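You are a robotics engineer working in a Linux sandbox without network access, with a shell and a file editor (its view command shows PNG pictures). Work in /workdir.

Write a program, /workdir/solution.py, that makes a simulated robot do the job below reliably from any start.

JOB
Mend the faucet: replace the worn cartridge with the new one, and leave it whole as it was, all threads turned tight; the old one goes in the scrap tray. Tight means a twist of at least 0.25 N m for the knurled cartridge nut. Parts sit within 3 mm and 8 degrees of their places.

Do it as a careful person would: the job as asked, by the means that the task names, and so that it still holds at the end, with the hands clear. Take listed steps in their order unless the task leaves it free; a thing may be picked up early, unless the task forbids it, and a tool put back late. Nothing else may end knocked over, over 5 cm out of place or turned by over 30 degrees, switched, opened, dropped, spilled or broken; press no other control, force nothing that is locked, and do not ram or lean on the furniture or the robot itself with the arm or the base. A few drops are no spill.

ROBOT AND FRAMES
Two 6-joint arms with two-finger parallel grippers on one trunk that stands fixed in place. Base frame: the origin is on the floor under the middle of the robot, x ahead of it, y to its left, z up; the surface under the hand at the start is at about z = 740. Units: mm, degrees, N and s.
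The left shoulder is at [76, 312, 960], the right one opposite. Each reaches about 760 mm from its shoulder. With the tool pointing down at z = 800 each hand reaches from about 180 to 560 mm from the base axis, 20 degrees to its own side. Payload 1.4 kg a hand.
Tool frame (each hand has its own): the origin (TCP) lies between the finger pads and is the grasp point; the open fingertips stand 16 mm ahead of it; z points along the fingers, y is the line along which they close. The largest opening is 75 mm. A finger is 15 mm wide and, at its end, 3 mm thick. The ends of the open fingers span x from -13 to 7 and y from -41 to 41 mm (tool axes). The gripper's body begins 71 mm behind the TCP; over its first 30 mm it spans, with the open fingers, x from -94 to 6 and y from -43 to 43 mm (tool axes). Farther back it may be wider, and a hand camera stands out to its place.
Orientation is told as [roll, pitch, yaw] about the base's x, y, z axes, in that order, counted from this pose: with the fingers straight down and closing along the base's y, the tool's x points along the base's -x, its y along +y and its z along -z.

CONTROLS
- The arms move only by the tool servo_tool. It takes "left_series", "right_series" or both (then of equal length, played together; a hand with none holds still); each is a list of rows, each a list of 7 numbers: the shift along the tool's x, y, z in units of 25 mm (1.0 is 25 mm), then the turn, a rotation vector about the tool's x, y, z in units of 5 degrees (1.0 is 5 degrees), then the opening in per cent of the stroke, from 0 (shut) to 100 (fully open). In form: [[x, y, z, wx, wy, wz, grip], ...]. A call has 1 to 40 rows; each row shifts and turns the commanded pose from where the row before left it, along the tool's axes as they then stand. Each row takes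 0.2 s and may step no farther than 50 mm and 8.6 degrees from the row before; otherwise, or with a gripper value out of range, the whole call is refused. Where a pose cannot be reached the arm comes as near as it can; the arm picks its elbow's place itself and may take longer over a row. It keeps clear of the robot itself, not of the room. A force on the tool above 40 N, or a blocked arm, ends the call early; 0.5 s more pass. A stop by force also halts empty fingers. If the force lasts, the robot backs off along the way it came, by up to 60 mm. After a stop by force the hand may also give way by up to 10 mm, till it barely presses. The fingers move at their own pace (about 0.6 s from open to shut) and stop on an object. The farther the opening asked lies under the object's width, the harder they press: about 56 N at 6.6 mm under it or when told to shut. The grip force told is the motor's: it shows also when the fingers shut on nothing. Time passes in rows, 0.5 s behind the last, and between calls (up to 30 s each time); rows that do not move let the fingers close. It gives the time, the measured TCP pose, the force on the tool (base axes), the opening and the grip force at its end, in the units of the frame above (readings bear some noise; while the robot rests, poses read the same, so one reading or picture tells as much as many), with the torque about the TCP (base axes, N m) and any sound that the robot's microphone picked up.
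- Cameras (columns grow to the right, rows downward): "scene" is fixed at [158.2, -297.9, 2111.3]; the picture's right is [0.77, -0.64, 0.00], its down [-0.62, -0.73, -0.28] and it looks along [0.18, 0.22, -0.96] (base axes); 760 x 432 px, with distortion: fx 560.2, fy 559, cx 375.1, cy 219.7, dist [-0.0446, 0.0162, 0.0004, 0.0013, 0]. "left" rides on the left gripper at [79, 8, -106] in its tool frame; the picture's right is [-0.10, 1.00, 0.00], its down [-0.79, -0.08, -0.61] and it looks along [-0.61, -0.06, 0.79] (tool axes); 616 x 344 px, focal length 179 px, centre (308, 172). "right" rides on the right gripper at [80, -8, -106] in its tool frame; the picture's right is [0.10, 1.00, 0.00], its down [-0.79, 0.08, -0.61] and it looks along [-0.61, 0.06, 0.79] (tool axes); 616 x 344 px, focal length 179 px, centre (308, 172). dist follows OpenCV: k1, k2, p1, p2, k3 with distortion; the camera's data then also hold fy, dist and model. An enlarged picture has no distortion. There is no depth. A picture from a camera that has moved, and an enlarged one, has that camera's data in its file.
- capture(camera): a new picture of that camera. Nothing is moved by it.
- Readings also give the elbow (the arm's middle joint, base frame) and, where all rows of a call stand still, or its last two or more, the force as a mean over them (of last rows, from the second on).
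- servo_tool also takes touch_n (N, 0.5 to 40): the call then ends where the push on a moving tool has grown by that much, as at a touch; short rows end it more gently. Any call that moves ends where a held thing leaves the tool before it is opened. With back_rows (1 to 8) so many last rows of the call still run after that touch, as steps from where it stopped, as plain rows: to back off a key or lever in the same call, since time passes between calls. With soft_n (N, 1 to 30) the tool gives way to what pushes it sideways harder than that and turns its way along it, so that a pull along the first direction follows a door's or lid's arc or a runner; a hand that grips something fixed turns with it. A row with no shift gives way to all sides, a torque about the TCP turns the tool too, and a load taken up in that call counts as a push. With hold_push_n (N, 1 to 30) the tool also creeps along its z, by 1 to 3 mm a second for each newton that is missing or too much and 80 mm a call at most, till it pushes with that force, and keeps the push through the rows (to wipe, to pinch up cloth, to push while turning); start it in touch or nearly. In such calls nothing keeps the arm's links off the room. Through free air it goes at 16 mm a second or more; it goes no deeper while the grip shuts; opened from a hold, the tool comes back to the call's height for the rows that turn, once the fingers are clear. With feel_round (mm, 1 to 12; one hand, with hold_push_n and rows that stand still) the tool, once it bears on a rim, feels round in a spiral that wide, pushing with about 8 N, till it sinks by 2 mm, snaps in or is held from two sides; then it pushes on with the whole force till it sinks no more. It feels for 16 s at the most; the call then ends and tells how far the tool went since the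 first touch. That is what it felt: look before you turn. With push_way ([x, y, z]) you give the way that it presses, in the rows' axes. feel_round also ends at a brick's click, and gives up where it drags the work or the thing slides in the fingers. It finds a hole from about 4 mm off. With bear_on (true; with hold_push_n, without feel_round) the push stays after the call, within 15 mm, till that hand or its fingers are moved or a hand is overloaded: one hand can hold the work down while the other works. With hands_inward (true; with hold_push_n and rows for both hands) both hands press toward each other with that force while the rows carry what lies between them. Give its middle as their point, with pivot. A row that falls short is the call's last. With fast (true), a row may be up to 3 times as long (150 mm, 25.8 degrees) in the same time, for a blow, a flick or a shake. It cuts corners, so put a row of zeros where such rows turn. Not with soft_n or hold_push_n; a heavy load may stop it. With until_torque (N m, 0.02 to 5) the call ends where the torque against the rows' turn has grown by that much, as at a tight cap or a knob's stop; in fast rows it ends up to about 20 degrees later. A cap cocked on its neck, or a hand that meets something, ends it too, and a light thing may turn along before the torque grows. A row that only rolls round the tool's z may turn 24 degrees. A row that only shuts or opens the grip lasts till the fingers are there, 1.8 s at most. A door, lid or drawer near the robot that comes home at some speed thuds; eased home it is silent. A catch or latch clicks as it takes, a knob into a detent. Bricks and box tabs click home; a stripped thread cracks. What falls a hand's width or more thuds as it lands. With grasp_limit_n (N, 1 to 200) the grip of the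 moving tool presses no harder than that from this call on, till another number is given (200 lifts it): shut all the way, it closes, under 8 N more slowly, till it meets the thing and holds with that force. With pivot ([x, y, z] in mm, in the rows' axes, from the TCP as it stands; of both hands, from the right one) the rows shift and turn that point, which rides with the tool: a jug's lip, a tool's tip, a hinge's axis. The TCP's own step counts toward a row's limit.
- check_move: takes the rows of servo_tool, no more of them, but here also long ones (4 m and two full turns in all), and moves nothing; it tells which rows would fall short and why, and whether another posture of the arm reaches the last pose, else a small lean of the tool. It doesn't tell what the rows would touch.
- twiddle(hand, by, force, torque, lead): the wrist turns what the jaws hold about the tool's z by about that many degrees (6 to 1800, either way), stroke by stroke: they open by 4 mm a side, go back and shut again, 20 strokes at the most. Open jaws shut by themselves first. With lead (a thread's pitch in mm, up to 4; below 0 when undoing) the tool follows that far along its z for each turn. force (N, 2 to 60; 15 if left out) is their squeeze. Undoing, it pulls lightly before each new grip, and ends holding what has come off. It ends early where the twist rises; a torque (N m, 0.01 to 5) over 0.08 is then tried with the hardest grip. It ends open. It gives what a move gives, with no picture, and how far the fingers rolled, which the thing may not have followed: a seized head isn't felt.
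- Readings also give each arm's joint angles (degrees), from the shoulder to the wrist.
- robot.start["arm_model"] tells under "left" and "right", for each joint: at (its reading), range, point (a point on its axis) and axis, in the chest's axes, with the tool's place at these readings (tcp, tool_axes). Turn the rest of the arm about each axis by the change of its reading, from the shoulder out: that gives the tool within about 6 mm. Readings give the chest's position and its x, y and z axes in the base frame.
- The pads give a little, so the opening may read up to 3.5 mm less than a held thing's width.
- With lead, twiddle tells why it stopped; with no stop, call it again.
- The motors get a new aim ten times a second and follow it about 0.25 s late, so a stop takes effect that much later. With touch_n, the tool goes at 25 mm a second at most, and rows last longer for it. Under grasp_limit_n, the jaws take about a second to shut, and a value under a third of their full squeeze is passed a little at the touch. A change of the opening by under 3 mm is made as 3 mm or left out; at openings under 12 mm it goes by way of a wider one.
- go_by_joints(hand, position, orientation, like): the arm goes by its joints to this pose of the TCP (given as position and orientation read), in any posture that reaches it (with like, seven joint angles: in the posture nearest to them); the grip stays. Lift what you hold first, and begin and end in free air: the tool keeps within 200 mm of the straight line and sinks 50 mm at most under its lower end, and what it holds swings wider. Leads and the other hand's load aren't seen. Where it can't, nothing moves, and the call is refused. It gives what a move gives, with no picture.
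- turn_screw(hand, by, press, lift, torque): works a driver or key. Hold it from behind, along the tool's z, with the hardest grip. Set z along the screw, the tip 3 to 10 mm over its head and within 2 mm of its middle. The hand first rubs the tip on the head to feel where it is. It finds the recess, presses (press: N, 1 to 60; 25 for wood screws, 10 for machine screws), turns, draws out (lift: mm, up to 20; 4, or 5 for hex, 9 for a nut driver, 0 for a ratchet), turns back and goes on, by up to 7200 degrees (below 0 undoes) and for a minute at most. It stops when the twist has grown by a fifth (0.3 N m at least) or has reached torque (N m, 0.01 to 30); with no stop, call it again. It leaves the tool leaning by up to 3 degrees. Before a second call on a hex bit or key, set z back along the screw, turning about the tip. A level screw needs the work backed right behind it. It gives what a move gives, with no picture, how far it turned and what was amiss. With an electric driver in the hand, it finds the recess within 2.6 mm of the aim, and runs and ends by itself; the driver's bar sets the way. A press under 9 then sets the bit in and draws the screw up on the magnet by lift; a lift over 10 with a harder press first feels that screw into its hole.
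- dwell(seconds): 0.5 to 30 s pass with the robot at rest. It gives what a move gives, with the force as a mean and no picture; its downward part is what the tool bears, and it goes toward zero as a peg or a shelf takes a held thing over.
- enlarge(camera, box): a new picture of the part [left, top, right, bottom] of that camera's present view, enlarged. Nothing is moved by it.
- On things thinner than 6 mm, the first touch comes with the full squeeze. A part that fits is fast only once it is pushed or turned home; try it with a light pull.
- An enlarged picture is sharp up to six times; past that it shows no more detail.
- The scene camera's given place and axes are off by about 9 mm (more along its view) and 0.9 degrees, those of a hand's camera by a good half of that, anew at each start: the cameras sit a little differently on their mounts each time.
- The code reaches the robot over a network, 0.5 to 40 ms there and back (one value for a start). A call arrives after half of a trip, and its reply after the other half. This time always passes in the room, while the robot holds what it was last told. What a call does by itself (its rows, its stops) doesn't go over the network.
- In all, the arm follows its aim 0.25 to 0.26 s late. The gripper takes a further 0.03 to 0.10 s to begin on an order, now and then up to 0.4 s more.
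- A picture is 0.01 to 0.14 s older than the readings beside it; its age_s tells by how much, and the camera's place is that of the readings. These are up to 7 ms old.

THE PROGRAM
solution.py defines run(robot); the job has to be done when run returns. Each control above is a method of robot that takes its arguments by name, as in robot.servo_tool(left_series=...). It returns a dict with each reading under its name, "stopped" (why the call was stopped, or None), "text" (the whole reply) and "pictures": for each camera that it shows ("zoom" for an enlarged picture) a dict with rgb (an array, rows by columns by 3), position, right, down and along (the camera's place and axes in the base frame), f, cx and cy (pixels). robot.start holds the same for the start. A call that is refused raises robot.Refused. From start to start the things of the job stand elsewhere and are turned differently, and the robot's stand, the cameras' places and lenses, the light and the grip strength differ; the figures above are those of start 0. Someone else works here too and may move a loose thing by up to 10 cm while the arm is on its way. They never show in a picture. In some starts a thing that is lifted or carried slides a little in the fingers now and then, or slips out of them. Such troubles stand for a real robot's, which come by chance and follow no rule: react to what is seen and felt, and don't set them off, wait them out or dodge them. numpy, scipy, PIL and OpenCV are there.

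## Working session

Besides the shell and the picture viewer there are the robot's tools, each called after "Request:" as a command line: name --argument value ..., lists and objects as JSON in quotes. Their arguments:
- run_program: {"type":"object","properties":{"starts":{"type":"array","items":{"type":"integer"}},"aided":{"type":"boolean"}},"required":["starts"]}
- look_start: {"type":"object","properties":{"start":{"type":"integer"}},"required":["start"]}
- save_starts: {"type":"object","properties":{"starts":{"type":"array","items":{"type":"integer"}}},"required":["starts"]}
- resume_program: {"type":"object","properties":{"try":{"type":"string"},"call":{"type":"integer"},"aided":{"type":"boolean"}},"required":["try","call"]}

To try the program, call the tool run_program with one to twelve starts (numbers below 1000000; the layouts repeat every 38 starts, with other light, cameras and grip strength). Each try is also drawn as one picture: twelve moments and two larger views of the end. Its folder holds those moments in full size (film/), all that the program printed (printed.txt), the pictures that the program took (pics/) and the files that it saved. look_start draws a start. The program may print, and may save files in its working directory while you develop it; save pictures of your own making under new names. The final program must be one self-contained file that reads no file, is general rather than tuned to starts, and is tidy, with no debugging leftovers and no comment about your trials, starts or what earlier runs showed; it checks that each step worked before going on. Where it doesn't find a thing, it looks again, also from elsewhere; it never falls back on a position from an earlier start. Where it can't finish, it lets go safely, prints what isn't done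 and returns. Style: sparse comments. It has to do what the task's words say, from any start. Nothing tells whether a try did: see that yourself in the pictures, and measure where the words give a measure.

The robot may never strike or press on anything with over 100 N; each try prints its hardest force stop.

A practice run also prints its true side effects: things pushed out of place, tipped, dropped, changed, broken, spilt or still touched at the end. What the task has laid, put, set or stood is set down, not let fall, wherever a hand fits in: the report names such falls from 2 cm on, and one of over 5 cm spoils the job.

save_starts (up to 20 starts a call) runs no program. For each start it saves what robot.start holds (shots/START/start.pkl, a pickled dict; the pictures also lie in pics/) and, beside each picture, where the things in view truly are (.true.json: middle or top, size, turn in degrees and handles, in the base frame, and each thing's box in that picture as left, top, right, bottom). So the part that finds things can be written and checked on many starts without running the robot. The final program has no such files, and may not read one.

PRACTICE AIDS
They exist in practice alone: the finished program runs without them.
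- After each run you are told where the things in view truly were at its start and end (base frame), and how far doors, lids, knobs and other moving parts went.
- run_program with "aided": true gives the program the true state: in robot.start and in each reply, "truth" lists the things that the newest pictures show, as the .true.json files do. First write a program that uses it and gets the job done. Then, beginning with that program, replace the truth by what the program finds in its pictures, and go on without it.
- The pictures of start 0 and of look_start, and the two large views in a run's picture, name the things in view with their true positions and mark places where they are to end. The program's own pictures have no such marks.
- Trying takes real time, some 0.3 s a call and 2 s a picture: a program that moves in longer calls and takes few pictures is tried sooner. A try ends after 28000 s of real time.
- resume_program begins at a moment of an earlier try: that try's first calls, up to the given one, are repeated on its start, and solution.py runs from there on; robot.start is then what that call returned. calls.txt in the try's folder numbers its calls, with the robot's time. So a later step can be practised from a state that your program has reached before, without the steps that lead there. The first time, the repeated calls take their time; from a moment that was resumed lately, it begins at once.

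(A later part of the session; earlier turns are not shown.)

```bash
cd /workdir && cat src/g_job.py
```

```text
# ---------------------------------------------------------------- the job

class Mender(Bench):

    def holder(self, part):
        return next((arm for arm in self.arms if arm.held is part), None)

    def plan(self, part, goal):
        """An arm and a grasp that bring the part to the goal; else those for a stop on the table, with that stop."""
        def best(costs):
            arm = min(self.arms, key=lambda arm: costs[arm].min(initial=np.inf))
            return (arm, part.grasps[costs[arm].argmin()]) if np.isfinite(costs[arm]).any() else None

        def rated(arm, goal, able=True):
            costs = np.full((len(goal.poses), len(part.grasps)), np.inf)
            able = able & np.ones(len(part.grasps), bool)
            costs[:, able] = self.rate(arm, part, goal.poses[:, None] @ part.grasps[able], goal.mounted) + goal.costs[:, None]
            return costs

        start = {arm: rated(arm, Goal(part.T[None], np.zeros(1), bool(part.base)))[0] for arm in self.arms}
        choice = best({arm: start[arm] + rated(arm, goal, np.isfinite(start[arm])).min(0, initial=np.inf) for arm in self.arms})
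        if choice:
            return *choice, None
        stops = self.spots(part, part.resting(part.T[:3, :3]) if part.flat and not part.base else np.eye(4))
        finish = {arm: rated(arm, goal).min(0, initial=np.inf) for arm in self.arms}
        onward = np.min([(rated(arm, stops, np.isfinite(finish[arm])) + finish[arm]).min(1) for arm in self.arms], axis=0)
        stops = Goal(stops.poses[np.isfinite(onward)], onward[np.isfinite(onward)], False)
        choice = best({arm: start[arm] + rated(arm, stops, np.isfinite(start[arm])).min(0, initial=np.inf) for arm in self.arms})
        if not choice:
            raise Trouble(f'no hand can bring the {part.name} where it has to go')
        return *choice, stops

    def take(self, part, goal):
        """Pick the part up in a way that suits the goal, changing hands or grips on the table if need be."""
        for _ in range(12):
            arm = self.holder(part)
            if arm:
                if np.isfinite(self.rate(arm, part, goal.poses @ inv(arm.grasp), goal.mounted)).any():
                    return arm
                self.set_down(arm, self.spots(part))
            if not (part.base or part.seen_by):
                self.find(part)
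            if part is self.new and goal.mounted and not self.lug_seen:
                self.lug_seen = not part.base and self.find_lug(part)
                if not self.lug_seen:
                    self.move_aside(part)
                    continue
            arm, grasp, stops = self.plan(part, goal)
            if not part.base and part.seen_by is not arm:
                self.find(part, [arm])
            elif self.pick(arm, part, grasp) and stops:
                self.set_down(arm, stops)
        raise Trouble(f'the {part.name} could not be picked up')

    def close_on(self, arm, part, grasp, lift):
        """Come down on the part, looking on the way, and shut the fingers. Returns whether they hold it."""
        arm.fingers(part.opening)
        self.travel(arm, raised(part.T @ grasp, lift))
        if not self.look(arm, part):
            if part.base:
                part.lose(part.T)
            part.seen_by = None
            return False
        arm.move(raised(part.T @ grasp, lift))
        arm.move(raised(part.T @ grasp, 6), 10)
        if not arm.stopped and arm.lag[2] > -8 and self.look(arm, part):
            arm.move(part.T @ grasp, 5)
            arm.settle(1.2)
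            if not arm.stopped and norm(arm.lag) < 3:
                arm.fingers(0)
                if abs(arm.width - part.width) < 2.5:
                    arm.relax()
                    return True
                arm.fingers(part.opening)
        arm.relax()
        arm.rise((part.T @ grasp)[2, 3] + lift - arm.aimed[2, 3])
        return False

    def pick(self, arm, part, grasp):
        lift = max(20.0, part.clear + 9 - part.at[2, 3]) if part.base else LIFT
        if not self.close_on(arm, part, grasp, lift):
            return False
        arm.held, arm.grasp = part, inv(grasp)
        start, joints = arm.aimed, arm.aim
        arm.rise(lift, 6, free=False)
        # The joints are soft: a push fit lets go only when the command is well beyond the hand.
        for pull in range(12, 0 if part is self.nut else 90, 12):
            if arm.stopped or arm.lag[2] < 15:
                break
            arm.ramp(arm.aim + arm.lead + (arm.aim - joints) * pull / lift, 6)
        if arm.tool[2, 3] < start[2, 3] + lift - 15:
            arm.relax()
            arm.move(start, 6, free=False)
            self.let_go(arm, lift)
            raise Trouble(f'the {part.name} does not come off')
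        part.base = None
        arm.ramp(arm.aim + arm.lead)
        return True

    def let_go(self, arm, lift):
        part = arm.held
        arm.relax()
        arm.held = None
        arm.fingers(part.opening)
        arm.rise(lift)

    def lower(self, arm, T):
        """Put the held part down at T, by touch."""
        part, tool = arm.held, T @ inv(arm.grasp)
        arm.move(raised(tool, LIFT))
        arm.move(raised(tool, 8), 10)
        arm.move(raised(tool, -7), 3, free=False)
        for _ in range(5):
            if arm.stopped or arm.lag[2] < -5:
                break
            arm.rise(-5, 3, free=False)
        found = arm.tool @ arm.grasp
        if abs(found[2, 3] - T[2, 3]) > 12:
            arm.relax()
            arm.move(raised(tool, LIFT))
            raise Trouble(f'the {part.name} found no footing')
        part.put(pose((*found[:2, 3], T[2, 3]), T[:3, :3]), arm)
        self.let_go(arm, LIFT)

    def hover(self, arm, goal):
        """Carry the held part over the best of the goal's poses, and return that."""
        part = arm.held
        costs = goal.costs + self.rate(arm, part, goal.poses @ inv(arm.grasp), goal.mounted)
        if not np.isfinite(costs).any():
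            raise Trouble(f'the hand cannot bring the {part.name} there')
        T = goal.poses[costs.argmin()]
        self.travel(arm, raised(T @ inv(arm.grasp), self.lift(part, goal.mounted)))
        return T

    def set_down(self, arm, goal):
        part = arm.held
        for _ in range(6):
            T = self.hover(arm, goal)
            footprint = np.zeros(GRID.shape[:2], bool)
            footprint[cells(apply(T, part.points))] = True
            footprint = grown(footprint, 20)
            points = np.c_[GRID[footprint], np.full(footprint.sum(), TABLE)]
            picture = self.shoot(arm, points)
            self.sight_held(arm, picture)
            picture.cover(apply(inv(arm.camera) @ arm.grasp, padded(part.points, 3)))
            if np.sum(~np.isin(picture.colours(apply(inv(arm.eye), points)), ('', 'table'))) <= 4:
                self.lower(arm, T)
                if not self.look(arm, part):
                    part.lose(part.T)
                    self.find(part)
                return
            goal = goal._replace(costs=np.where(np.linalg.norm(goal.poses[:, :3, 3] - T[:3, 3], axis=1) < 60, np.inf, goal.costs))
        raise Trouble(f'there is no room to set the {part.name} down')

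    def move_aside(self, part):
        self.set_down(self.take(part, self.spots(part)), self.spots(part))

    def put_aside(self, part):
        if part.fallen:
            self.find(part)
        if part.base or self.holder(part) or not part.flat or tilt_of(part.T) > 45:
            self.move_aside(part)

    def in_tray(self):
        poses = [self.tray.T @ upright((0, y, 4), yaw) for y in (0, -15, 15) for yaw in range(0, 360, 30)]
        return Goal(np.array(poses), np.repeat([0, 0.7, 0.7], 12), False)

    def scrap(self):
        if self.worn.fallen:
            self.put_aside(self.worn)
        for _ in range(4):
            arm = self.take(self.worn, self.in_tray())
            if self.tray.seen_by is not arm:
                self.find(self.tray, [arm])
                continue
            place = inv(self.tray.T) @ self.hover(arm, self.in_tray())
            if self.look(arm, self.tray):
                self.lower(arm, self.tray.T @ place)
                return
            self.tray.seen_by = None
        raise Trouble('the worn cartridge could not be brought to the tray')

    # -------- the nut

    def stroke(self, arm):
        """A lean of the hand, and the yaws between which it can work the nut."""
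        yaws, options, ground = np.arange(-150, 151, 5), [], self.ground([self.faucet])
        for tilt in 0, -5, -10, -15, -20:
            tools = np.array([self.at_nut(yaw, tilt) for yaw in yaws])
            able = np.all([arm.solve(raised(tools, height))[1] > 4 for height in (-12, 12)], axis=0)
            able &= gaps(tools, hand_points(75), ground) > 5
            for run in np.split(yaws, np.flatnonzero(np.diff(able)) + 1):
                middle = (run[0] + run[-1]) / 2
                if able[yaws == run[0]] and arm.solve(self.at_nut(middle, tilt, True))[1] > 2:
                    reach = min(126, run[-1] - run[0])
                    options.append((reach + 3 * tilt, tilt, middle - reach / 2, middle + reach / 2))
        if not options:
            raise Trouble('the hand has no room to turn the nut')
        return max(options)[1:]

    def at_nut(self, yaw, tilt, clear=False):
        height = self.nut.clear + 9 if clear else self.nut.at[2, 3]
        return upright(self.faucet.T[:3, 3] + UP * height, yaw) @ self.nut.grasp(0, tilt)

    @contextmanager
    def round_nut(self, arm):
        """Keep the open fingers down round the nut. Gives the lean of the hand and the ends of its stroke."""
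        tilt, low, high = self.stroke(arm)
        middle = (low + high) / 2
        arm.fingers(70)
        self.travel(arm, self.at_nut(middle, tilt, True))
        if not self.look(arm, self.nut, (0, -3, 3)):
            raise Trouble('the nut is not seen on the faucet')
        arm.move(self.at_nut(middle, tilt, True))
        try:
            arm.move(self.at_nut(middle, tilt), 10)
            yield tilt, low, high
        finally:
            arm.relax()
            arm.fingers(70)
            self.face_nut(arm, middle, tilt)
            arm.rise(self.nut.clear + 9 - self.nut.at[2, 3])

    def face_nut(self, arm, yaw, tilt, look=False):
        arm.turn(self.faucet.T[:3, 3], wrap(yaw - yaw_of(arm.aimed @ pose(turn=TOOL_DOWN))))
        if look:
            self.look(arm, self.faucet)
        arm.move(self.at_nut(yaw, tilt))

    def grip_nut(self, arm, yaw, tilt, look, squeeze=200):
        arm.fingers(70)
        self.face_nut(arm, yaw, tilt, look)
        arm.settle(1.5)
        arm.fingers(0, squeeze)
        if abs(arm.width - self.nut.width) > 2.5:
            raise Trouble('the fingers missed the nut')
        arm.relax()

    def screw(self, arm, angle, step, rise=0.0, twist=np.inf):
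        """Turn the gripped nut by steps, till the twist is reached. Returns the greatest twist and how far the hand rose."""
        before, most, count = arm.tool, 0.0, int(np.ceil(abs(angle) / step))
        for index in range(count):
            arm.turn(self.faucet.T[:3, 3], angle / count, 0 if index else rise)
            most = max(most, arm.twist)
            if most > twist or arm.stopped:
                break
        height = self.nut.at[2, 3] + PITCH * yaw_of(arm.tool @ inv(before)) / 360
        self.nut.at[2, 3] = np.clip(height, self.nut.seat - THREAD, self.nut.seat + 0.5)
        rose = arm.tool[2, 3] - before[2, 3]
        arm.relax()
        return most, rose

    def unscrew(self):
        arm = self.faucet.seen_by
        with self.round_nut(arm) as (tilt, low, high):
            for count in range(int(7 * 360 / (high - low))):
                self.grip_nut(arm, low, tilt, count % 3 == 0)
                if self.screw(arm, high - low, 180, 10)[1] > 5:
                    arm.rise(-11, 4, free=False)
                    return
        raise Trouble('the nut does not come loose')

    def take_nut_off(self):
        if self.nut.base and not self.holder(self.nut) and self.nut.at[2, 3] < self.nut.seat + 1:
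            self.unscrew()
        self.put_aside(self.nut)

    def tighten(self):
        """Run the nut down with a light grip, which cannot overdo it; then pull it tight by small steps."""
        arm = self.faucet.seen_by
        with self.round_nut(arm) as (tilt, low, high):
            for count in range(int(7 * 360 / (high - low))):
                self.grip_nut(arm, high, tilt, count % 3 == 0, 36)
                if self.screw(arm, low - high, 21, -10, 0.25)[0] > 0.25:
                    self.grip_nut(arm, (low + high) / 2, tilt, True)
                    if self.screw(arm, -24, 1.5, 0, 0.55)[0] > 0.42:
                        return
        raise Trouble('the nut does not get tight')

    # -------- putting together

    def seats(self, part):
        if part in (self.new, self.lever):
            yaws = np.array([yaw_of(self.new.at) if part is self.lever else 0])
        else:
            yaws = np.arange(0, 360, 15)
        poses = np.array([self.faucet.T @ upright((0, 0, part.seat), yaw) for yaw in yaws])
        return Goal(poses, 4.0 * (yaws != 0) * (part in (self.ring, self.dome)), True)

    def offset(self, arm, seat):
        """Where the foot of the held part is, from its seat."""
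        return (inv(self.faucet.T @ seat) @ arm.tool @ arm.grasp)[:3, 3]

    def bring(self, arm, seat, place, turn=(0, 0, 0), step=5.0, free=True):
        arm.move(self.faucet.T @ seat @ pose(place, turn) @ inv(arm.grasp), step, free=free)

    def see_faucet(self, arm):
        if not self.look(arm, self.faucet):
            raise Trouble('the faucet is not seen')

    def enter(self, arm, seat):
        """Start the held part into its fit, by light touches round the place where it seems to belong."""
        part = arm.held
        mouth = part.mouth - part.seat
        spots = np.mgrid[-5:5.1:0.25, -5:5.1:0.25].reshape(2, -1).T
        sight = (inv(self.faucet.T @ seat) @ arm.eye)[:2, 3]
        # The camera tells less well along its line of sight than across it.
        away = np.square(spots @ sight / norm(sight) / 1.0) + np.square(spots @ (sight[1], -sight[0]) / norm(sight) / 0.55)
        belief = np.exp(-away / 2) + 0.05 * np.exp(-away / 10)
        catches = 1 / (1 + np.exp((np.linalg.norm(spots[:, None] - spots, axis=2) - part.capture) / 0.2))
        for count in range(30):
            aim = spots[np.argmax(catches @ belief)]
            self.bring(arm, seat, (*aim, mouth + 4))
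            if count % 3 == 0:
                self.see_faucet(arm)
                self.bring(arm, seat, (*aim, mouth + 4))
            arm.settle(1.0)
            self.bring(arm, seat, (*aim, mouth - 9), step=3, free=False)
            reached = self.offset(arm, seat)
            if reached[2] < mouth - 4:
                return reached[:2]
            belief *= 1 - 0.85 * catches[np.argmin(np.linalg.norm(spots - reached[:2], axis=1))]
        raise Trouble(f'the {part.name} does not go in')

    def ease_home(self, arm, seat, place):
        """Press the held part down to its seat, rocking it where it sticks and turning it till a lug drops in."""
        part = arm.held
        rocks = [(0, 0, 0), (3, 0, 0), (-3, 0, 0), (0, 3, 0), (0, -3, 0), (0, 0, 4), (0, 0, -4)]
        if part is self.new:
            rocks[1:1] = [(0, 0, 9), (0, 0, -9), (0, 0, 20), (0, 0, -20)]
        for depth, rock in [(10, rocks[0])] + [(24, rock) for rock in rocks]:
            self.bring(arm, seat, (*place, -depth), rock, free=False)
            if self.offset(arm, seat)[2] < 3:
                return
        raise Trouble(f'the {part.name} sticks short of its seat')

    def snap(self, arm, most):
        """Press harder and harder, till the dome is heard to snap on or the fingers slide."""
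        height = arm.tool[2, 3]
        for force in range(9, most + 1, 3):
            if 'snap' in arm.heard or arm.stopped or arm.tool[2, 3] < height - 9:
                break
            arm.press(force)
        arm.relax()

    def press_dome(self, arm):
        """Push the dome home with the fingertips on its cone, where they cannot slide off."""
        tool = self.dome.T @ inv(arm.grasp)
        arm.fingers(44)
        arm.move(raised(tool, 38))
        arm.settle(1.0)
        arm.move(raised(tool, 16), 4, free=False)
        self.snap(arm, 42)
        arm.move(raised(tool, self.lift(self.dome, True)), partly=True)
        if 'snap' not in arm.heard:
            raise Trouble('the dome does not snap on')

    def fit(self, part):
        """Put a part on the faucet, and see that it sits there."""
        if part.base or part.fallen or self.holder(part):
            self.put_aside(part)
            self.lug_seen = False
        goal = self.seats(part)
        arm = self.take(part, goal)
        seat = inv(self.faucet.T) @ self.hover(arm, goal)
        high, arm.heard = self.lift(part, True), ''
        try:
            self.see_faucet(arm)
            self.bring(arm, seat, (0, 0, high))
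            self.ease_home(arm, seat, self.enter(arm, seat))
            if part is self.dome:
                self.snap(arm, 24)
        except Trouble:
            arm.relax()
            arm.rise(high - self.offset(arm, seat)[2], 6, free=False)
            raise
        part.base, part.at = self.faucet, seat
        self.let_go(arm, high)
        if not self.look(arm, part, (0, 4, 8)):
            part.lose(part.T)
            raise Trouble(f'the {part.name} is not seen on the faucet')
        off = between(seat, part.at)
        if off[2] > 2.8 or norm(off[3:5]) > 7 or abs(off[5]) > 7:
            raise Trouble(f'the {part.name} does not sit right')
        if part is self.dome and 'snap' not in arm.heard:
            self.press_dome(arm)
        if part is self.dome:
            self.look(arm, self.new)

    def steps(self):
        return [('find the faucet, the new cartridge and the tray', self.survey),
                *[(f'take the {part.name} off', partial(self.put_aside, part)) for part in (self.lever, self.dome, self.ring)],
                ('take the nut off', self.take_nut_off),
                ('put the worn cartridge in the scrap tray', self.scrap),
                *[(f'put the {part.name} on', partial(self.fit, part)) for part in (self.new, self.nut)],
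                ('tighten the nut', self.tighten),
                *[(f'put the {part.name} on', partial(self.fit, part)) for part in (self.ring, self.dome, self.lever)]]

    def stand_back(self):
        for arm in self.arms:
            if arm.held:
                self.set_down(arm, self.spots(arm.held))
        for arm in self.arms:
            self.park(arm)


def attempt(robot, name, step):
    for _ in range(6):
        try:
            step()
            return True
        except (Trouble, robot.Refused) as trouble:
            print(f'{name}: {trouble}')
    return False


def run(robot):
    mender = Mender(robot)
    steps = mender.steps()
    while steps and attempt(robot, *steps[0]):
        steps.pop(0)
    if not attempt(robot, 'stand back', mender.stand_back):
        steps.append(('take the hands clear', None))
    print('Not done: ' + '; '.join(name for name, _ in steps) if steps else 'The faucet is mended.')
```

```bash
cd /workdir && cat src/f_bench.py
```

```text
# ---------------------------------------------------------------- the table from above

CELL = 5.0
GRID = np.mgrid[0:1000:CELL, -800:800:CELL].transpose(1, 2, 0)
LIFT = 80.0

# How far things may be from where they are thought to be.
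FIXED = spread(1, 1, 0.05, 0.02, 0.02, 0.3)
MOUNTED = spread(0.6, 0.6, 1, 1.5, 1.5, 3)
STANDING = spread(4, 4, 0.4, 0.2, 0.2, 4)
LEANING = spread(3, 3, 2, 3, 3, 4)
MOVED = spread(9, 9, 0.4, 0.2, 0.2, 10)
FALLEN = spread(9, 9, 3, 6, 6, 10)
PERCHED = spread(4, 4, 4, 8, 8, 10)

# Poses for a part with the cost of each; `mounted` tells whether they are on the faucet.
Goal = namedtuple('Goal', 'poses costs mounted')


def cells(points):
    index = np.clip(np.rint((points[..., :2] - GRID[0, 0]) / CELL), 0, np.array(GRID.shape[:2]) - 1).astype(int)
    return index[..., 0], index[..., 1]


def grown(image, radius):
    """A mask or height map widened by a radius, or narrowed by a negative one."""
    disc = cv2.getStructuringElement(cv2.MORPH_ELLIPSE, (2 * round(abs(radius) / CELL) + 1,) * 2)
    return (cv2.dilate if radius > 0 else cv2.erode)(image.astype(np.float32), disc).astype(image.dtype)


def top_view(picture, eye, level=0.0):
    return picture.colours(apply(inv(eye), np.dstack([GRID, np.full(GRID.shape[:2], TABLE + level)])))


def patches(picture, eye, thing):
    """Patches on the table that look like the thing, the likeliest first; each as its middle and its direction."""
    view = top_view(picture, eye, thing.level)
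    gap = np.clip(thing.area / 300, 10, 22)
    count, labels = cv2.connectedComponents(grown(grown(view == thing.colour, gap), -gap).astype(np.uint8))
    found = []
    for patch in (labels == k for k in range(1, count)):
        size = patch.sum() * CELL ** 2 / thing.area
        if 0.2 < size < 4 and np.mean(view[grown(patch, 25) & ~grown(patch, 10)] == 'table') > 0.3:
            middle, (length, breadth), angle = cv2.minAreaRect(GRID[patch].astype(np.float32))
            far = 0 if thing.at is None else norm(middle - thing.T[:2, 3]) / 150
            found.append((abs(np.log(size)) + far, np.array(middle), angle - 90 * (length > breadth)))
    return [patch[1:] for patch in sorted(found, key=lambda patch: patch[0])[:3]]


def has_colour(picture, thing, T):
    inner = (thing.points + np.random.default_rng(0).permutation(thing.points)) / 2
    return thing.colour == 'grey' or np.mean(picture.colours(apply(T, inner)) == thing.colour) > 0.15


def gaps(tools, points, ground):
    """How high the lowest of the points stays over the ground, at each pose of the tool."""
    found = [np.zeros(0)]
    for first in range(0, len(tools), 2000):
        T = tools[first:first + 2000]
        room = points @ T[:, :3, :3].transpose(0, 2, 1) + T[:, None, :3, 3]
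        found.append((room[..., 2] - ground[cells(room)]).min(1))
    return np.concatenate(found)


class Bench:
    """What stands where, and how the hands get about and look at it."""

    def __init__(self, robot):
        self.robot, self.arms = robot, [Arm(robot, 'left'), Arm(robot, 'right')]
        self.faucet = Thing('faucet', BODY, 'teal', 7000, 8, (90, 270, 0, 180))
        self.tray = Thing('scrap tray', TRAY, 'yellow', 13000, 12)
        self.worn, self.new = cartridge('worn cartridge', 'brown'), cartridge('new cartridge', 'blue')
        side, over = (90, 0, 0), (180, 0, 0)
        self.nut = Part('nut', NUT, 'yellow', 1800, 10, width=47, tips=2, seat=94, mouth=104.5, capture=1.2, tumbles=[side, over])
        self.ring = Part('ring', RING, 'red', 850, 6, width=31.3, tips=2, seat=103, mouth=116, capture=1.3, tumbles=[side])
        self.dome = Part('dome', DOME, 'grey', 1100, 30, width=52.4, tips=3, seat=86, mouth=102.7, capture=1.0, tumbles=[side, over])
        self.lever = Part('lever', LEVER, 'grey', 2000, 22, (0, 180), width=29.4, tips=2, seat=120.5, mouth=138, capture=0.6,
                          tumbles=[(0, 0, 0), (0, 90, 0), (0, -90, 0), over], lean=-12, yaws=(90,), tilts=(12, 6, 0, -6, -12, -18))
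        self.things = [self.faucet, self.tray, self.worn, self.new, self.nut, self.ring, self.dome, self.lever]
        for part in self.worn, self.nut, self.ring, self.dome, self.lever:
            part.base, part.at = self.faucet, upright((0, 0, part.seat))
        self.nut.at = raised(self.nut.at, -THREAD)
        self.lever.at = stepped(self.lever.at, (0, 0, 0, -3, 0, 0))
        self.clutter = np.full(GRID.shape[:2], TABLE + 1)
        self.table_hues = {}
        for name, shot in robot.start['pictures'].items():
            picture = Picture(shot)
            pixels = picture.project(apply(inv(camera_pose(shot)), np.mgrid[250:650:10, -450:450:10, TABLE:TABLE + 1].reshape(3, -1).T))
            hues = picture.at(picture.hues, pixels[picture.shows(pixels)])
            self.table_hues[name] = np.median(np.vstack([hues[hues[:, 0] > 0.1], (0.2, -0.05)]), axis=0)
        self.scene_shift, self.lug_seen = np.zeros(3), False

    def standing(self):
        held = [arm.held for arm in self.arms]
        return [thing for thing in self.things if thing not in held and not thing.fallen and (thing.base or thing).at is not None]

    # -------- keeping clear

    def ground(self, skip=()):
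        """How high things stand on and near each cell."""
        heights = self.clutter.copy()
        for thing in self.standing():
            if thing not in skip and thing.base not in skip:
                points = apply(thing.T, thing.points)
                np.maximum.at(heights, cells(points), points[:, 2])
        return grown(heights, 10)

    def rate(self, arm, part, tools, mounted):
        """The cost of taking or leaving the part with the tool at each pose; infinite where that can't be done."""
        flat = tools.reshape(-1, 4, 4)
        lean = np.degrees(np.arccos(np.clip(flat[:, 2, :3] @ tool_at((0, 0, 0), 0, part.lean)[2, :3], -1, 1)))
        costs = np.where(mounted & (lean > 28), np.inf, lean / 25)
        for height in 0, self.lift(part, mounted):
            joints, spare = arm.solve(raised(flat, height))
            costs += np.where(spare > 2.5, 8 / spare.clip(2.5, 30) + abs(joints - arm.joints).max(1) / 600, np.inf)
        ground, able = self.ground([part, self.faucet] if mounted else [part]), np.isfinite(costs)
        for heights, cost in (ground, np.inf), (grown(ground, 15), 1.0):
            costs[able] += np.where(gaps(flat[able], hand_points(part.opening), heights) > -0.5, 0, cost)
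        return costs.reshape(tools.shape[:-2])

    @staticmethod
    def lift(part, mounted):
        return part.clear + 9 - part.seat if mounted else LIFT

    def spots(self, part, lie=np.eye(4)):
        """Bare places on the table for a part, the roomiest and nearest to the faucet first."""
        ground = self.ground([part])
        places = GRID[::8, ::8][ground[::8, ::8] <= TABLE]
        poses = np.array([upright((*place, TABLE), yaw) for place in places if 280 < place[0] < 600 for yaw in range(0, 360, 30)])
        poses = poses.reshape(-1, 4, 4) @ lie
        poses = poses[gaps(poses, part.points, grown(ground, 15)) > -0.5]
        costs = np.linalg.norm(poses[:, :2, 3] - self.faucet.T[:2, 3], axis=1) / 400
        return Goal(poses, costs + 0.5 * (gaps(poses, part.points, grown(ground, 40)) < -0.5), False)

    def route(self, arm, goal):
        """Joint angles between which the hand and its load keep clear of everything, from here to the goal."""
        points = hand_points(arm.width)
        if arm.held:
            points = np.vstack([points, apply(arm.grasp, arm.held.points)])
        ground = np.maximum(self.ground(), TABLE + 55)
        ends = arm.true([arm.joints, goal])
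        at_ends = gaps(ends, points, ground)

        def is_clear(a, b, margin):
            tools = arm.true(np.linspace(a, b, int(abs(b - a).max() / 1.2) + 3))
            needed = np.full(len(tools), margin)
            for end, gap in zip(ends, at_ends):
                near = np.linalg.norm(tools[:, :2, 3] - end[:2, 3], axis=1) < (45 if gap > 2 else 8)
                needed[near] = np.minimum(needed[near], gap - 2)
            return np.all(gaps(tools, points, ground) >= needed)

        def stops(T):
            inward = (arm.chain.points[0] - T[:3, 3]) * (1, 1, 0)
            joints, spare = arm.solve([shifted(T, inward / norm(inward) * back + UP * up) for back in (0, 60, 130) for up in (0, 25, 70, 130)])
            return joints[spare > 1]

        for margin in 20.0, 8.0:
            firsts = [q for q in stops(ends[0]) if is_clear(arm.joints, q, margin)]
            lasts = [q for q in stops(ends[1]) if is_clear(q, goal, margin)]
            ways = [[arm.joints, a, b, goal] for a in [arm.joints, *firsts] for b in [goal, *lasts]]
            for way in sorted(ways, key=lambda way: np.sqrt(np.linalg.norm(np.diff(way, axis=0), axis=1)).sum()):
                if is_clear(way[1], way[2], margin):
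                    return way
        raise Trouble('there is no clear way for the hand')

    def park(self, arm):
        if norm(between(arm.tool, arm.home)) > 30:
            self.travel(arm, arm.home)

    def travel(self, arm, T):
        for other in self.arms:
            if other is not arm and T is not arm.home:
                self.park(other)
        if not arm.tracked:
            arm.jump(arm.reading)
        (goal,), (spare,) = arm.solve(T)
        if spare < 0:
            raise Trouble('the arm cannot reach that far')
        way, path = self.route(arm, goal), []
        for a, b in zip(way, way[1:]):
            tools = arm.true(np.linspace(a, b, 9))
            length = 8 * max(max(norm(s[:3]) / 38, norm(s[3:]) / 6.5) for s in map(between, tools, tools[1:]))
            path += [a + (b - a) * s for s in eased(length) if length > 0.01]
        arm.follow(path or [goal])
        if arm.stopped or norm(arm.tool[:3, 3] - T[:3, 3]) > 20:
            arm.lose_track()
            raise Trouble('the arm was held up on its way')

    # -------- seeing

    def shoot(self, arm, points, margin=8.0):
        points = padded(points, margin)
        if arm.held:
            points = np.vstack([points, apply(arm.tool @ arm.grasp, arm.held.points * 1.2)])
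        picture = arm.picture(points)
        picture.table_hue = self.table_hues[arm.side]
        arm.cover_fingers(picture)
        return picture

    def shape_of(self, thing, without=None):
        return thing.shape + [Placed(piece, part.at) for part in self.standing() if part.base is thing and part is not without
                              for piece in part.shape]

    def solids(self, arm, thing, T):
        """What may hide a thing at T from the camera."""
        back = inv(arm.eye)
        found = [(other.shape, back @ other.T) for other in self.standing()
                 if thing not in (other, other.base) and norm(other.T[:2, 3] - T[:2, 3]) < 130]
        return found + [(arm.held.shape, inv(arm.camera) @ arm.grasp)] if arm.held not in (None, thing) else found

    def sight(self, arm, picture, thing, poses, own, least=0.4):
        """Fit the thing to the picture near one of the poses, with the spread `own`; this also corrects the arm."""
        fits = []
        for T in poses:
            sway, prior, axes = arm.sway(T), inv(arm.eye) @ T, np.kron(np.eye(2), T[:3, :3])
            cov = sway @ arm.doubt @ sway.T + axes.T @ own @ axes
            fit = locate(picture, self.shape_of(thing), prior, cov, self.solids(arm, thing, T))
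            if not thing.fallen or has_colour(picture, thing, fit.T):
                fits.append((fit, sway, cov, prior))
        if not fits:
            return False
        fit, sway, cov, prior = max(fits, key=lambda item: item[0].score)
        if fit.score < least or fit.count < 20:
            return False
        arm.learn(sway, cov, between(prior, fit.T), fit.cov)
        if thing.base:
            thing.at = inv(thing.base.T) @ arm.eye @ fit.T
        else:
            thing.put(arm.eye @ fit.T, arm)
        return True

    def sight_held(self, arm, picture):
        """Measure how the part lies in the fingers; it may have slid along the pads or swung between them."""
        part, prior = arm.held, inv(arm.camera) @ arm.grasp
        J = jacobian(lambda step: stepped(pose((-3, 0, 8)), step) @ pose((3, 0, -8)) @ arm.grasp, 6)
        others = self.solids(arm, part, arm.tool)
        near, far = (locate(picture, part.shape, prior, J @ spread(*sigmas) @ J.T, others)
                     for sigmas in ((1.5, 0.6, 1.5, 0.7, 3, 1.5), (5, 0.7, 6, 0.8, 9, 3)))
        fit = far if far.score > near.score + 0.04 else near
        if fit.score > 0.35:
            arm.grasp = arm.camera @ fit.T
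        return fit.score > 0.35

    def look(self, arm, thing, heights=(0,), room=8.0):
        """Look at a thing where it is thought to be, and at the part in the hand."""
        base = thing.base or thing
        points = [apply(other.T, other.points) for other in self.standing() if base in (other, other.base)]
        sway = arm.sway(base.T)[:3]
        picture = self.shoot(arm, np.vstack(points), room + 2 * np.sqrt(np.diag(sway @ arm.doubt @ sway.T).max()))
        if arm.held and not self.sight_held(arm, picture):
            raise Trouble(f'the {arm.held.name} cannot be made out in the fingers')
        own = FIXED if base is self.faucet else STANDING if base.flat else LEANING
        seen = self.sight(arm, picture, base, [base.T], own)
        if seen and thing.base:
            seen = self.sight(arm, picture, thing, [raised(thing.T, height) for height in heights], MOUNTED)
        return picture if seen else None

    def view(self, place, arms, level=30.0, shun=()):
        """Bring a hand's camera over a place, at a yaw unlike those to shun. Returns the arm."""
        yaws, tilts, aways = np.reshape(np.meshgrid(range(-120, 121, 15), (0, -15, -30, -45), (130, 200, 300)), (3, -1))
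        tools = np.array([tool_at((*place[:2], TABLE + level), yaw, tilt) @ pose((0, 0, -away)) for yaw, tilt, away in zip(yaws, tilts, aways)])
        clear = gaps(tools, hand_points(75), np.maximum(grown(self.ground(), 25), TABLE + 60)) > 25
        for yaw in shun:
            clear &= abs(yaws - yaw) > 35
        options = []
        for arm in arms:
            joints, spare = arm.solve(tools)
            costs = abs(joints - arm.joints).max(1) / 150 - tilts / 30 + aways / 50 + 8 / spare.clip(2, 30)
            costs[~clear | (spare < 4)] = np.inf
            options.append((costs.min(), arm, tools[costs.argmin()]))
        cost, arm, tool = min(options, key=lambda option: option[0])
        if np.isfinite(cost):
            self.travel(arm, tool)
            return arm

    def overview(self):
        """The scene camera's picture and pose, with the arms drawn back and blanked out."""
        for arm in self.arms:
            self.park(arm)
        height, width = self.robot.start['pictures']['scene']['rgb'].shape[:2]
        shot = self.robot.enlarge(camera='scene', box=[0, 0, width, height])['pictures']['zoom']
        picture, eye = Picture(shot), shifted(camera_pose(shot), self.scene_shift)
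        picture.table_hue = self.table_hues['scene']
        for arm in self.arms:
            picture.cover(apply(inv(eye), padded(apply(arm.tool, hand_points(75)), 25)))
            for end in arm.chain.points[0], apply(arm.tool, (-44, 0, -220)):
                picture.cover(apply(inv(eye), padded(np.array([arm.elbow, end]), 75)))
        return picture, eye

    def places_for(self, thing):
        """Where to look for a thing: where it was, where the scene camera shows its like, then all over the table."""
        if thing.at is not None:
            yield thing.T[:2, 3]
        yield from (middle for middle, _ in patches(*self.overview(), thing))
        yield from itertools.product((520, 340), (250, 450, 50, -150, -350))

    def find(self, thing, arms=None):
        """Find a thing with a hand's camera."""
        self.lug_seen &= thing is not self.new
        if thing.fallen and norm(thing.T[:2, 3] - self.faucet.T[:2, 3]) < 60 and self.find_perched(thing):
            return
        for place in self.places_for(thing):
            level = 75 if thing is self.faucet else 30
            arm = self.view(place, arms or self.arms, level) or self.view(place, self.arms, level)
            if arm and self.find_near(arm, thing, place, level):
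                return
        raise Trouble(f'the {thing.name} was not found')

    def find_near(self, arm, thing, place, level):
        if thing.seen_by and norm(thing.T[:2, 3] - place) < 20:
            picture = self.shoot(arm, apply(thing.T, thing.points), 25)
            if self.sight(arm, picture, thing, [thing.T], MOVED if thing.flat else FALLEN, 0.5):
                return True
        for middle, yaw in patches(self.shoot(arm, np.array([(*place, TABLE)]), 170), arm.eye, thing):
            if norm(middle - place) > 60 and self.view(middle, [arm], level):
                place = middle
            poses, tumbled = thing.lies(middle, yaw), thing.tumbled(middle, yaw)
            points = np.vstack([apply(T, thing.points) for T in poses + tumbled])
            picture = self.shoot(arm, points, 40 if thing is self.faucet else 20)
            if not thing.fallen and self.sight(arm, picture, thing, poses, MOVED, 0.5 if tumbled else 0.4):
                return True
            if tumbled and self.sight(arm, picture, thing, poses + tumbled, FALLEN, 0.45):
                return True
        return False

    def find_perched(self, part):
        """Look for a fallen part on the faucet."""
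        arm = self.view(self.faucet.T[:3, 3], [self.faucet.seen_by], 125)
        picture = arm and self.look(arm, self.faucet, room=30)
        if not picture:
            return False
        leans = [(0, 0, 0), (18, 0, 0), (-18, 0, 0), (0, 18, 0), (0, -18, 0)]
        poses = [pose(self.faucet.T[:3, 3] + UP * z, lean) @ upright((0, 0, 0), yaw_of(part.T))
                 for z in np.arange(part.seat + 2, part.clear + 4, 9) for lean in leans]
        if not self.sight(arm, picture, part, poses, PERCHED, 0.5):
            return False
        part.base, part.at = self.faucet, inv(self.faucet.T) @ part.T
        return True

    def find_lug(self, part):
        """The stem tells a cartridge's yaw but for quarter turns; see on which side the lug stands out."""
        arm, shun = part.seen_by, []
        probes = np.mgrid[-1.5:1.6:1, 18.3:19.5:0.5, 27:34.5:1].reshape(3, -1).T
        while tilt_of(part.T) < 10 and len(shun) < 4:
            picture = self.look(arm, part)
            if not picture:
                break
            shares = []
            for quarter in range(4):
                T = inv(arm.eye) @ stepped(part.T, (0, 0, 0, 0, 0, 90 * quarter))
                points = apply(T, probes)
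                rays = probes - inv(T)[:3, 3]
                along = probes[:, None] + (rays / np.linalg.norm(rays, axis=1)[:, None])[:, None] * np.arange(-50, 51)[:, None]
                seen = picture.colours(points[~BARREL.contains(along, -0.7).any(1)])
                shares.append(np.sum(seen == part.colour) / (np.sum(seen != '') + 8))
            if max(shares) > 0.55 and sorted(shares)[-2] < 0.25:
                part.at = stepped(part.T, (0, 0, 0, 0, 0, 90 * np.argmax(shares)))
                return True
            shun.append(yaw_of(arm.tool @ pose(turn=TOOL_DOWN)))
            if not self.view(part.T[:3, 3], [arm], shun=shun):
                break
        return False

    def survey(self):
        for arm in self.arms:
            arm.jump(arm.home)
            arm.fingers(75)
            arm.find_camera()
        picture, eye = self.overview()
        self.chart(picture, eye)
        found = patches(picture, eye, self.faucet)
        if found:
            self.faucet.at = self.faucet.lies(*found[0])[0]
        self.find(self.faucet)
        if found and norm(self.faucet.T[:2, 3] - found[0][0]) < 80:
            self.scene_shift[:2] = self.faucet.T[:2, 3] - found[0][0]
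        eye = shifted(eye, self.scene_shift)
        self.chart(picture, eye)
        for thing in self.tray, self.new:
            found = patches(picture, eye, thing)
            if found:
                thing.at = thing.lies(*found[0])[0]
            else:
                self.find(thing)

    def chart(self, picture, eye):
        """Map what else stands about: low clutter, and large tall things such as the leaflet."""
        view = top_view(picture, eye)
        tall = grown(grown(grown(view == 'grey', 25), -80), 60)
        depth = np.zeros(GRID.shape[:2])
        for row in range(1, len(depth)):
            depth[row] = (depth[row - 1] + CELL) * tall[row]
        specks = ~grown(grown(view != 'table', -5), 5)
        self.clutter = TABLE + np.where(specks, 0, np.where(np.isin(view, ('grey', 'green')), 35.0, 1.0))
        self.clutter = np.where(tall, TABLE + np.minimum(3 * depth, 235), self.clutter)
        self.clutter[GRID[..., 0] < 165] = TABLE + 200
```

```bash
cd /workdir && cat src/e_arm.py src/d_chain.py
```

```text
def finger_edges(width):
    found = []
    for s in (-1, 1):
        y = s * (width / 2 + np.array([0, 0.6, 1.6, 1.8, 3.4, 7.5, 22.2]))
        found += [line((5.62, y[4], 13), (5.86, y[5], -10.84), 1, 1), line((5.86, y[5], -10.84), (5.96, y[6], -46), 1, 1.5),
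                  line((4, y[0], 16.81), (-7, y[0], 15.58), 1, 1), line((-10, y[0] - 0.3 * s, 11.14), (-45, y[3], -27.28), 1, 1.5),
                  line((6.29, y[1], 15.52), (6.29, y[2], 15.52), 3, 0.3)]
    return [Marks(*found)]


def hand_points(width):
    """Points on the fingers, the gripper's body, the wrist and the camera, in the tool's axes."""
    found = [Block((-94, -43, -101), (6, 43, -71), (1, 1, 0), 16).lines, Block((-100, -55, -200), (15, 55, -101), (1, 0, 1), 25).lines,
             Block((15, -20, -125), (100, 20, -88), (0, 0, 1), 14).lines, *[line((x, -43, -71), (x, 43, -71), 1, 16) for x in (-70, -45, -20)]]
    points = [samples[:, :3] for samples in found]
    for z, back, thick in (16, -7, 3), (8, -13, 4.5), (-3, -23, 6.5), (-14, -33, 9), (-27, -45, 14), (-42, -58, 21), (-56, -71, 28):
        points += [np.array([(7, 0, z), (7, thick, z), (back / 2, thick / 2, z), (back, 1, z)]) * (1, s, 1) + (0, s * width / 2, 0)
                   for s in (-1, 1)]
    return np.vstack(points)


ROW = np.array([25.0, 25, 25, 5, 5, 5])
STIFFNESS = np.radians([80, 80, 80, 10, 10, 10])
# How far the command has to lead each joint against friction, going down and going up.
PLAY = np.array([[-0.2, -0.95, -0.55, -0.35, -0.35, -0.33], [0.2, 0.6, 0.5, 0.3, 0.3, 0.25]])


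class Arm:
    """An arm with soft joints. It learns their friction, and how far they truly lie from their readings."""

    def __init__(self, robot, side):
        start = robot.start
        self.robot, self.side, self.lens = robot, side, start['pictures'][side]
        self.chain = Chain(start['arm_model'][side], pose(start['chest position'], np.transpose(start['chest axes'])))
        self.home = tool_at((265, 440 if side == 'left' else -440, 1015), 0)
        # Lasting errors of the six joints, then those that change with the posture.
        self.errors, self.doubt = np.zeros(12), spread(*[1.6] * 6, *[0.3] * 6)
        self.held, self.grasp, self.grip, self.heard = None, None, 100.0, ''
        self.joints, self.play = self.chain.at, PLAY
        self.read(start)
        self.lose_track()
        self.camera = inv(self.reading) @ camera_pose(self.lens)

    def read(self, reply):
        name = self.side + '_'
        turn = Rotation.from_euler('xyz', reply[name + 'orientation'], degrees=True).as_matrix()
        self.reading = pose(reply[name + 'position'], turn @ TOOL_DOWN)
        self.width, self.elbow, self.stopped = reply[name + 'grip_width'], reply[name + 'elbow'], reply['stopped']
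        self.twist = abs(self.reading[:3, 2] @ reply[name + 'torque'])
        self.heard += ''.join(line for line in reply['text'].splitlines() if line.startswith('heard'))
        before, self.joints = self.joints, self.chain.joints(self.reading[None])[0][0]
        keep = np.repeat([1, np.exp(-abs(self.joints - before).sum() / 100)], 6)
        self.errors = self.errors * keep
        self.doubt = self.doubt * np.outer(keep, keep) + np.diag((1 - keep ** 2) * 0.3 ** 2)

    def lose_track(self):
        self.command, self.aim, self.lead, self.tracked = self.joints, self.joints, np.zeros(6), False

    def true(self, joints):
        return self.chain.poses(np.atleast_2d(joints) + self.errors[:6] + self.errors[6:])

    def solve(self, tools):
        """The joint readings at which the tool truly has these poses, and their distance from the limits."""
        return self.chain.joints(np.reshape(tools, (-1, 4, 4)), self.errors[:6] + self.errors[6:])

    @property
    def tool(self):
        return self.true(self.joints)[0]

    @property
    def aimed(self):
        return self.true(self.aim)[0]

    @property
    def lag(self):
        return (self.aimed - self.tool)[:3, 3]

    @property
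    def eye(self):
        return self.tool @ self.camera

    def sway(self, T):
        """How a thing at T seems to move with each error of the joints."""
        J = jacobian(lambda e: inv(self.true(self.joints + e)[0]) @ T, 6)
        return np.c_[J, J]

    def learn(self, sway, cov, step, cov_after):
        """Take in a sighting that moved a pose by `step` and narrowed its spread from `cov` to `cov_after`."""
        gain = self.doubt @ sway.T @ np.linalg.inv(cov)
        self.errors = self.errors + gain @ step
        self.doubt = self.doubt - gain @ (cov - cov_after) @ gain.T

    def drive(self, commands, **options):
        """Send joint angles as rows."""
        commands = np.clip(commands, *self.chain.range.T)
        poses, self.command = self.chain.poses(np.vstack([self.command, commands])), commands[-1]
        self.tracked &= commands[:, 2].min() > self.chain.straight + 14
        rows = [[*map(float, between(a, b) / ROW), self.grip] for a, b in zip(poses, poses[1:])]
        self.read(self.robot.servo_tool(**{self.side + '_series': rows}, **options))
        if self.stopped:
            self.lose_track()
        if self.held and (self.width < self.held.width - 5 or 'left the tool' in (self.stopped or '')):
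            part, self.held = self.held, None
            part.lose(self.tool @ self.grasp)
            raise Dropped(f'the {part.name} slipped out of the fingers')

    def ramp(self, command, step=25.0):
        command = np.clip(command, *self.chain.range.T)
        way = between(*self.chain.poses(np.array([self.command, command])))
        self.drive([self.command + (command - self.command) * s for s in eased(max(norm(way[:3]) / step, norm(way[3:]) / 5))])

    def follow(self, path, free=True):
        """Lead the joints through `path`, a row each. A free move also shows how much they lag."""
        for first in range(0, len(path), 40):
            start, commands = self.joints, []
            for before, joints in zip([start, *path[first:]], path[first:first + 40]):
                way = joints - before
                self.lead = np.where(abs(way) > 0.02, np.where(way > 0, self.play[1], self.play[0]), self.lead)
                commands.append(joints + self.lead)
            self.aim = joints
            self.drive(commands)
            if self.stopped:
                return
        if free:
            lag = np.clip(self.aim - self.joints, -0.6, 0.6) * (abs(self.joints - start) > 0.15)
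            self.play = self.play + lag * np.where(self.play == self.lead, 0.35, 0.15) + 0.06 * (PLAY - self.play)

    def trace(self, tools, free=True, partly=False):
        path, spare = self.solve(tools)
        count = int(np.argmin(np.r_[spare > 0, False]))
        if count < len(path) and not partly:
            raise Trouble('the arm cannot reach that far')
        self.follow(path[:count] if count else [self.aim], free)

    def move(self, T, step=15.0, **options):
        """Go straight to T, by at most `step` a row."""
        start = self.aimed
        way = between(start, T)
        self.trace([stepped(start, way * s) for s in eased(max(norm(way[:3]) / step, norm(way[3:]) / 5))], **options)

    def rise(self, height, step=15.0, free=True):
        self.move(raised(self.aimed, height), step, free=free, partly=True)

    def turn(self, point, angle, rise=0.0):
        """Turn about the vertical through a point, after a step up or down."""
        start = raised(self.aimed, rise)
        self.trace([start, *[spun(start, point, angle * s) for s in eased(abs(angle) / 7)]], free=False, partly=True)

    def settle(self, within):
        """Lead the joints on, or back, till the tool is within that distance of its aim."""
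        for _ in range(4):
            if self.stopped or norm(self.lag) < within:
                return
            lag, slack = self.aim - self.joints, 0.8 * (self.play[1] - self.play[0])
            back = (lag > 0) != (self.lead > self.play.mean(0))
            self.lead = self.lead + (abs(lag) > 0.06) * (0.8 * lag.clip(-1, 1) + back * np.sign(lag) * slack)
            self.ramp(self.aim + self.lead, 4)

    def press(self, force):
        """Bear straight down with about that force."""
        tool = self.tool
        J = tool[:3, :3] @ jacobian(lambda step: self.true(self.joints + step)[0], 6)[:3]
        self.ramp(self.joints + self.play.mean(0) - force * np.degrees(J[2]) / 1000 / STIFFNESS, 5)

    def relax(self):
        """Stay where the hand is, and press on nothing."""
        self.aim, self.lead = self.joints, self.play.mean(0)
        self.ramp(self.aim + self.lead)

    def fingers(self, width, squeeze=200):
        self.grip = min(100.0, width / 0.75)
        self.drive([self.command] * 2, grasp_limit_n=squeeze)

    def jump(self, reading):
        """Go to a pose by the robot's own means, after which the command is known again."""
        angles = Rotation.from_matrix(reading[:3, :3] @ TOOL_DOWN).as_euler('xyz', degrees=True)
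        self.read(self.robot.go_by_joints(hand=self.side, position=reading[:3, 3].tolist(), orientation=angles.tolist(),
                                          like=np.insert(self.joints, 2, 0).tolist()))
        self.lose_track()
        if not self.stopped:
            self.command, self.tracked = self.chain.joints(reading[None])[0][0], True
            self.lead = self.command - self.joints

    def picture(self, points, most=5.0):
        """An enlarged picture that just holds these points of the room."""
        size = np.array(self.lens['rgb'].shape[1::-1], float)
        seen = apply(inv(self.eye), points)
        pixels = np.clip(self.lens['f'] * seen[:, :2] / seen[:, 2:].clip(10) + (self.lens['cx'], self.lens['cy']), 0, size)
        half = size / 2 * np.clip((np.ptp(pixels, axis=0) / size).max(), 1 / most, 1)
        middle = np.clip((pixels.min(0) + pixels.max(0)) / 2, half, size - half)
        return Picture(self.robot.enlarge(camera=self.side, box=[*map(float, middle - half), *map(float, middle + half)])['pictures']['zoom'])

    def find_camera(self):
        """Tell from a picture of the fingers how the camera sits on the hand."""
        picture = self.picture(apply(self.tool, [(6, -62, -25), (6, 62, -25), (0, 0, 30)]))
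        fit = locate(picture, finger_edges(self.width), inv(self.camera), spread(5, 5, 5, 0.35, 0.35, 0.35))
        if fit.match > 0.55:
            self.camera = inv(fit.T)

    def cover_fingers(self, picture):
        back = inv(self.camera)
        for s in (-1, 1):
            for corners in ([(7, 3.5, 17), (6.5, 8.5, -10.5), (-33, 0, -10.5), (-8, -1, 16), (6, -1, 17.5)],
                            [(6.5, 8.5, -10.5), (6.5, 28, -56), (6.5, 28, -75), (-85, 2, -71), (-33, 0, -10.5)]):
                picture.cover(apply(back, (np.array(corners) + (0, self.width / 2, 0)) * (1, s, 1)))
        picture.cover(apply(back, [(6.5, y, z) for y in (-70, 70) for z in (-60, -150)]))


# ---------------------------------------------------------------- the arms

def about(axis, angles):
    return Rotation.from_rotvec(np.radians(angles)[:, None] * axis).as_matrix()


def angle_about(axis, a, b):
    return np.degrees(np.arctan2(np.cross(a, b) @ axis, (a * b).sum(-1) - (a @ axis) * (b @ axis)))


class Chain:
    """An arm's kinematics, for many poses at once: a swivel, three parallel hinges and a wrist."""

    def __init__(self, model, chest):
        moving = [i for i, (low, high) in enumerate(model['range']) if high > low]
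        self.at, self.range = np.array(model['at'])[moving], np.array(model['range'], float)[moving]
        self.points = apply(chest, np.array(model['point'])[moving])
        self.axes = np.array(model['axis'])[moving] @ chest[:3, :3].T
        self.axes /= np.linalg.norm(self.axes, axis=1)[:, None]
        self.tool = chest @ pose(model['tcp'], Rotation.from_matrix(np.transpose(model['tool_axes'])).as_matrix())
        self.wrist = self.points[5] + self.axes[5] * ((self.points[4] - self.points[5]) @ self.axes[5])
        upper, lower = np.diff(self.points[1:4], axis=0)
        self.straight = self.at[2] - angle_about(self.axes[1], upper, lower)
        self.range[2, 0] = max(self.range[2, 0], self.straight + 10)

    def poses(self, joints):
        T = np.tile(self.tool, (len(joints), 1, 1))
        for i in range(5, -1, -1):
            R = about(self.axes[i], joints[:, i] - self.at[i])
            T[:, :3, 3] -= self.points[i]
            T[:, :3] = R @ T[:, :3]
            T[:, :3, 3] += self.points[i]
        return T

    def joints(self, poses, errors=0.0):
        """Joint angles with the elbow up, less their errors, and by how many degrees they keep off their limits."""
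        (swivel, hinge, _, _, side, roll), (base, shoulder, elbow, fore) = self.axes, self.points[:4]
        turn = poses[:, :3, :3] @ self.tool[:3, :3].T
        wrist = poses[:, :3, 3] + turn @ (self.wrist - self.tool[:3, 3]) - base
        aside = np.degrees(np.arcsin((self.wrist - base) @ hinge / np.linalg.norm(wrist[:, :2], axis=1).clip(1)))
        q0 = angle_about(swivel, np.cross(hinge, UP), wrist) - aside * (swivel @ UP)
        back = about(swivel, -q0)
        turn, wrist = back @ turn, np.einsum('nij,nj->ni', back, wrist) + base
        along, lean = turn @ roll, np.cross(side, roll) @ hinge
        q4 = np.degrees(np.arcsin(np.clip(along @ hinge, -1, 1)) - np.arcsin(roll @ hinge)) * np.sign(lean)
        leant = about(side, q4)
        pitch = angle_about(hinge, leant @ roll, along)
        q5 = angle_about(roll, hinge @ turn, hinge @ leant)
        reach = wrist - about(hinge, pitch) @ (self.wrist - fore) - shoulder
        upper, lower = norm(np.cross(hinge, elbow - shoulder)), norm(np.cross(hinge, fore - elbow))
        bend = (np.square(np.cross(hinge, reach)).sum(1) - upper ** 2 - lower ** 2) / (2 * upper * lower)
        q2 = np.degrees(np.arccos(np.clip(bend, -1, 1))) + self.straight - self.at[2]
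        q1 = angle_about(hinge, elbow - shoulder + about(hinge, q2) @ (fore - elbow), reach)
        q = wrap(self.at + np.c_[q0, q1, q2, pitch - q1 - q2, q4, q5] - errors)
        spare = np.minimum(q - self.range[:, 0], self.range[:, 1] - q).min(1)
        return q, np.minimum(spare, (0.985 - abs(bend)) * 43)
```

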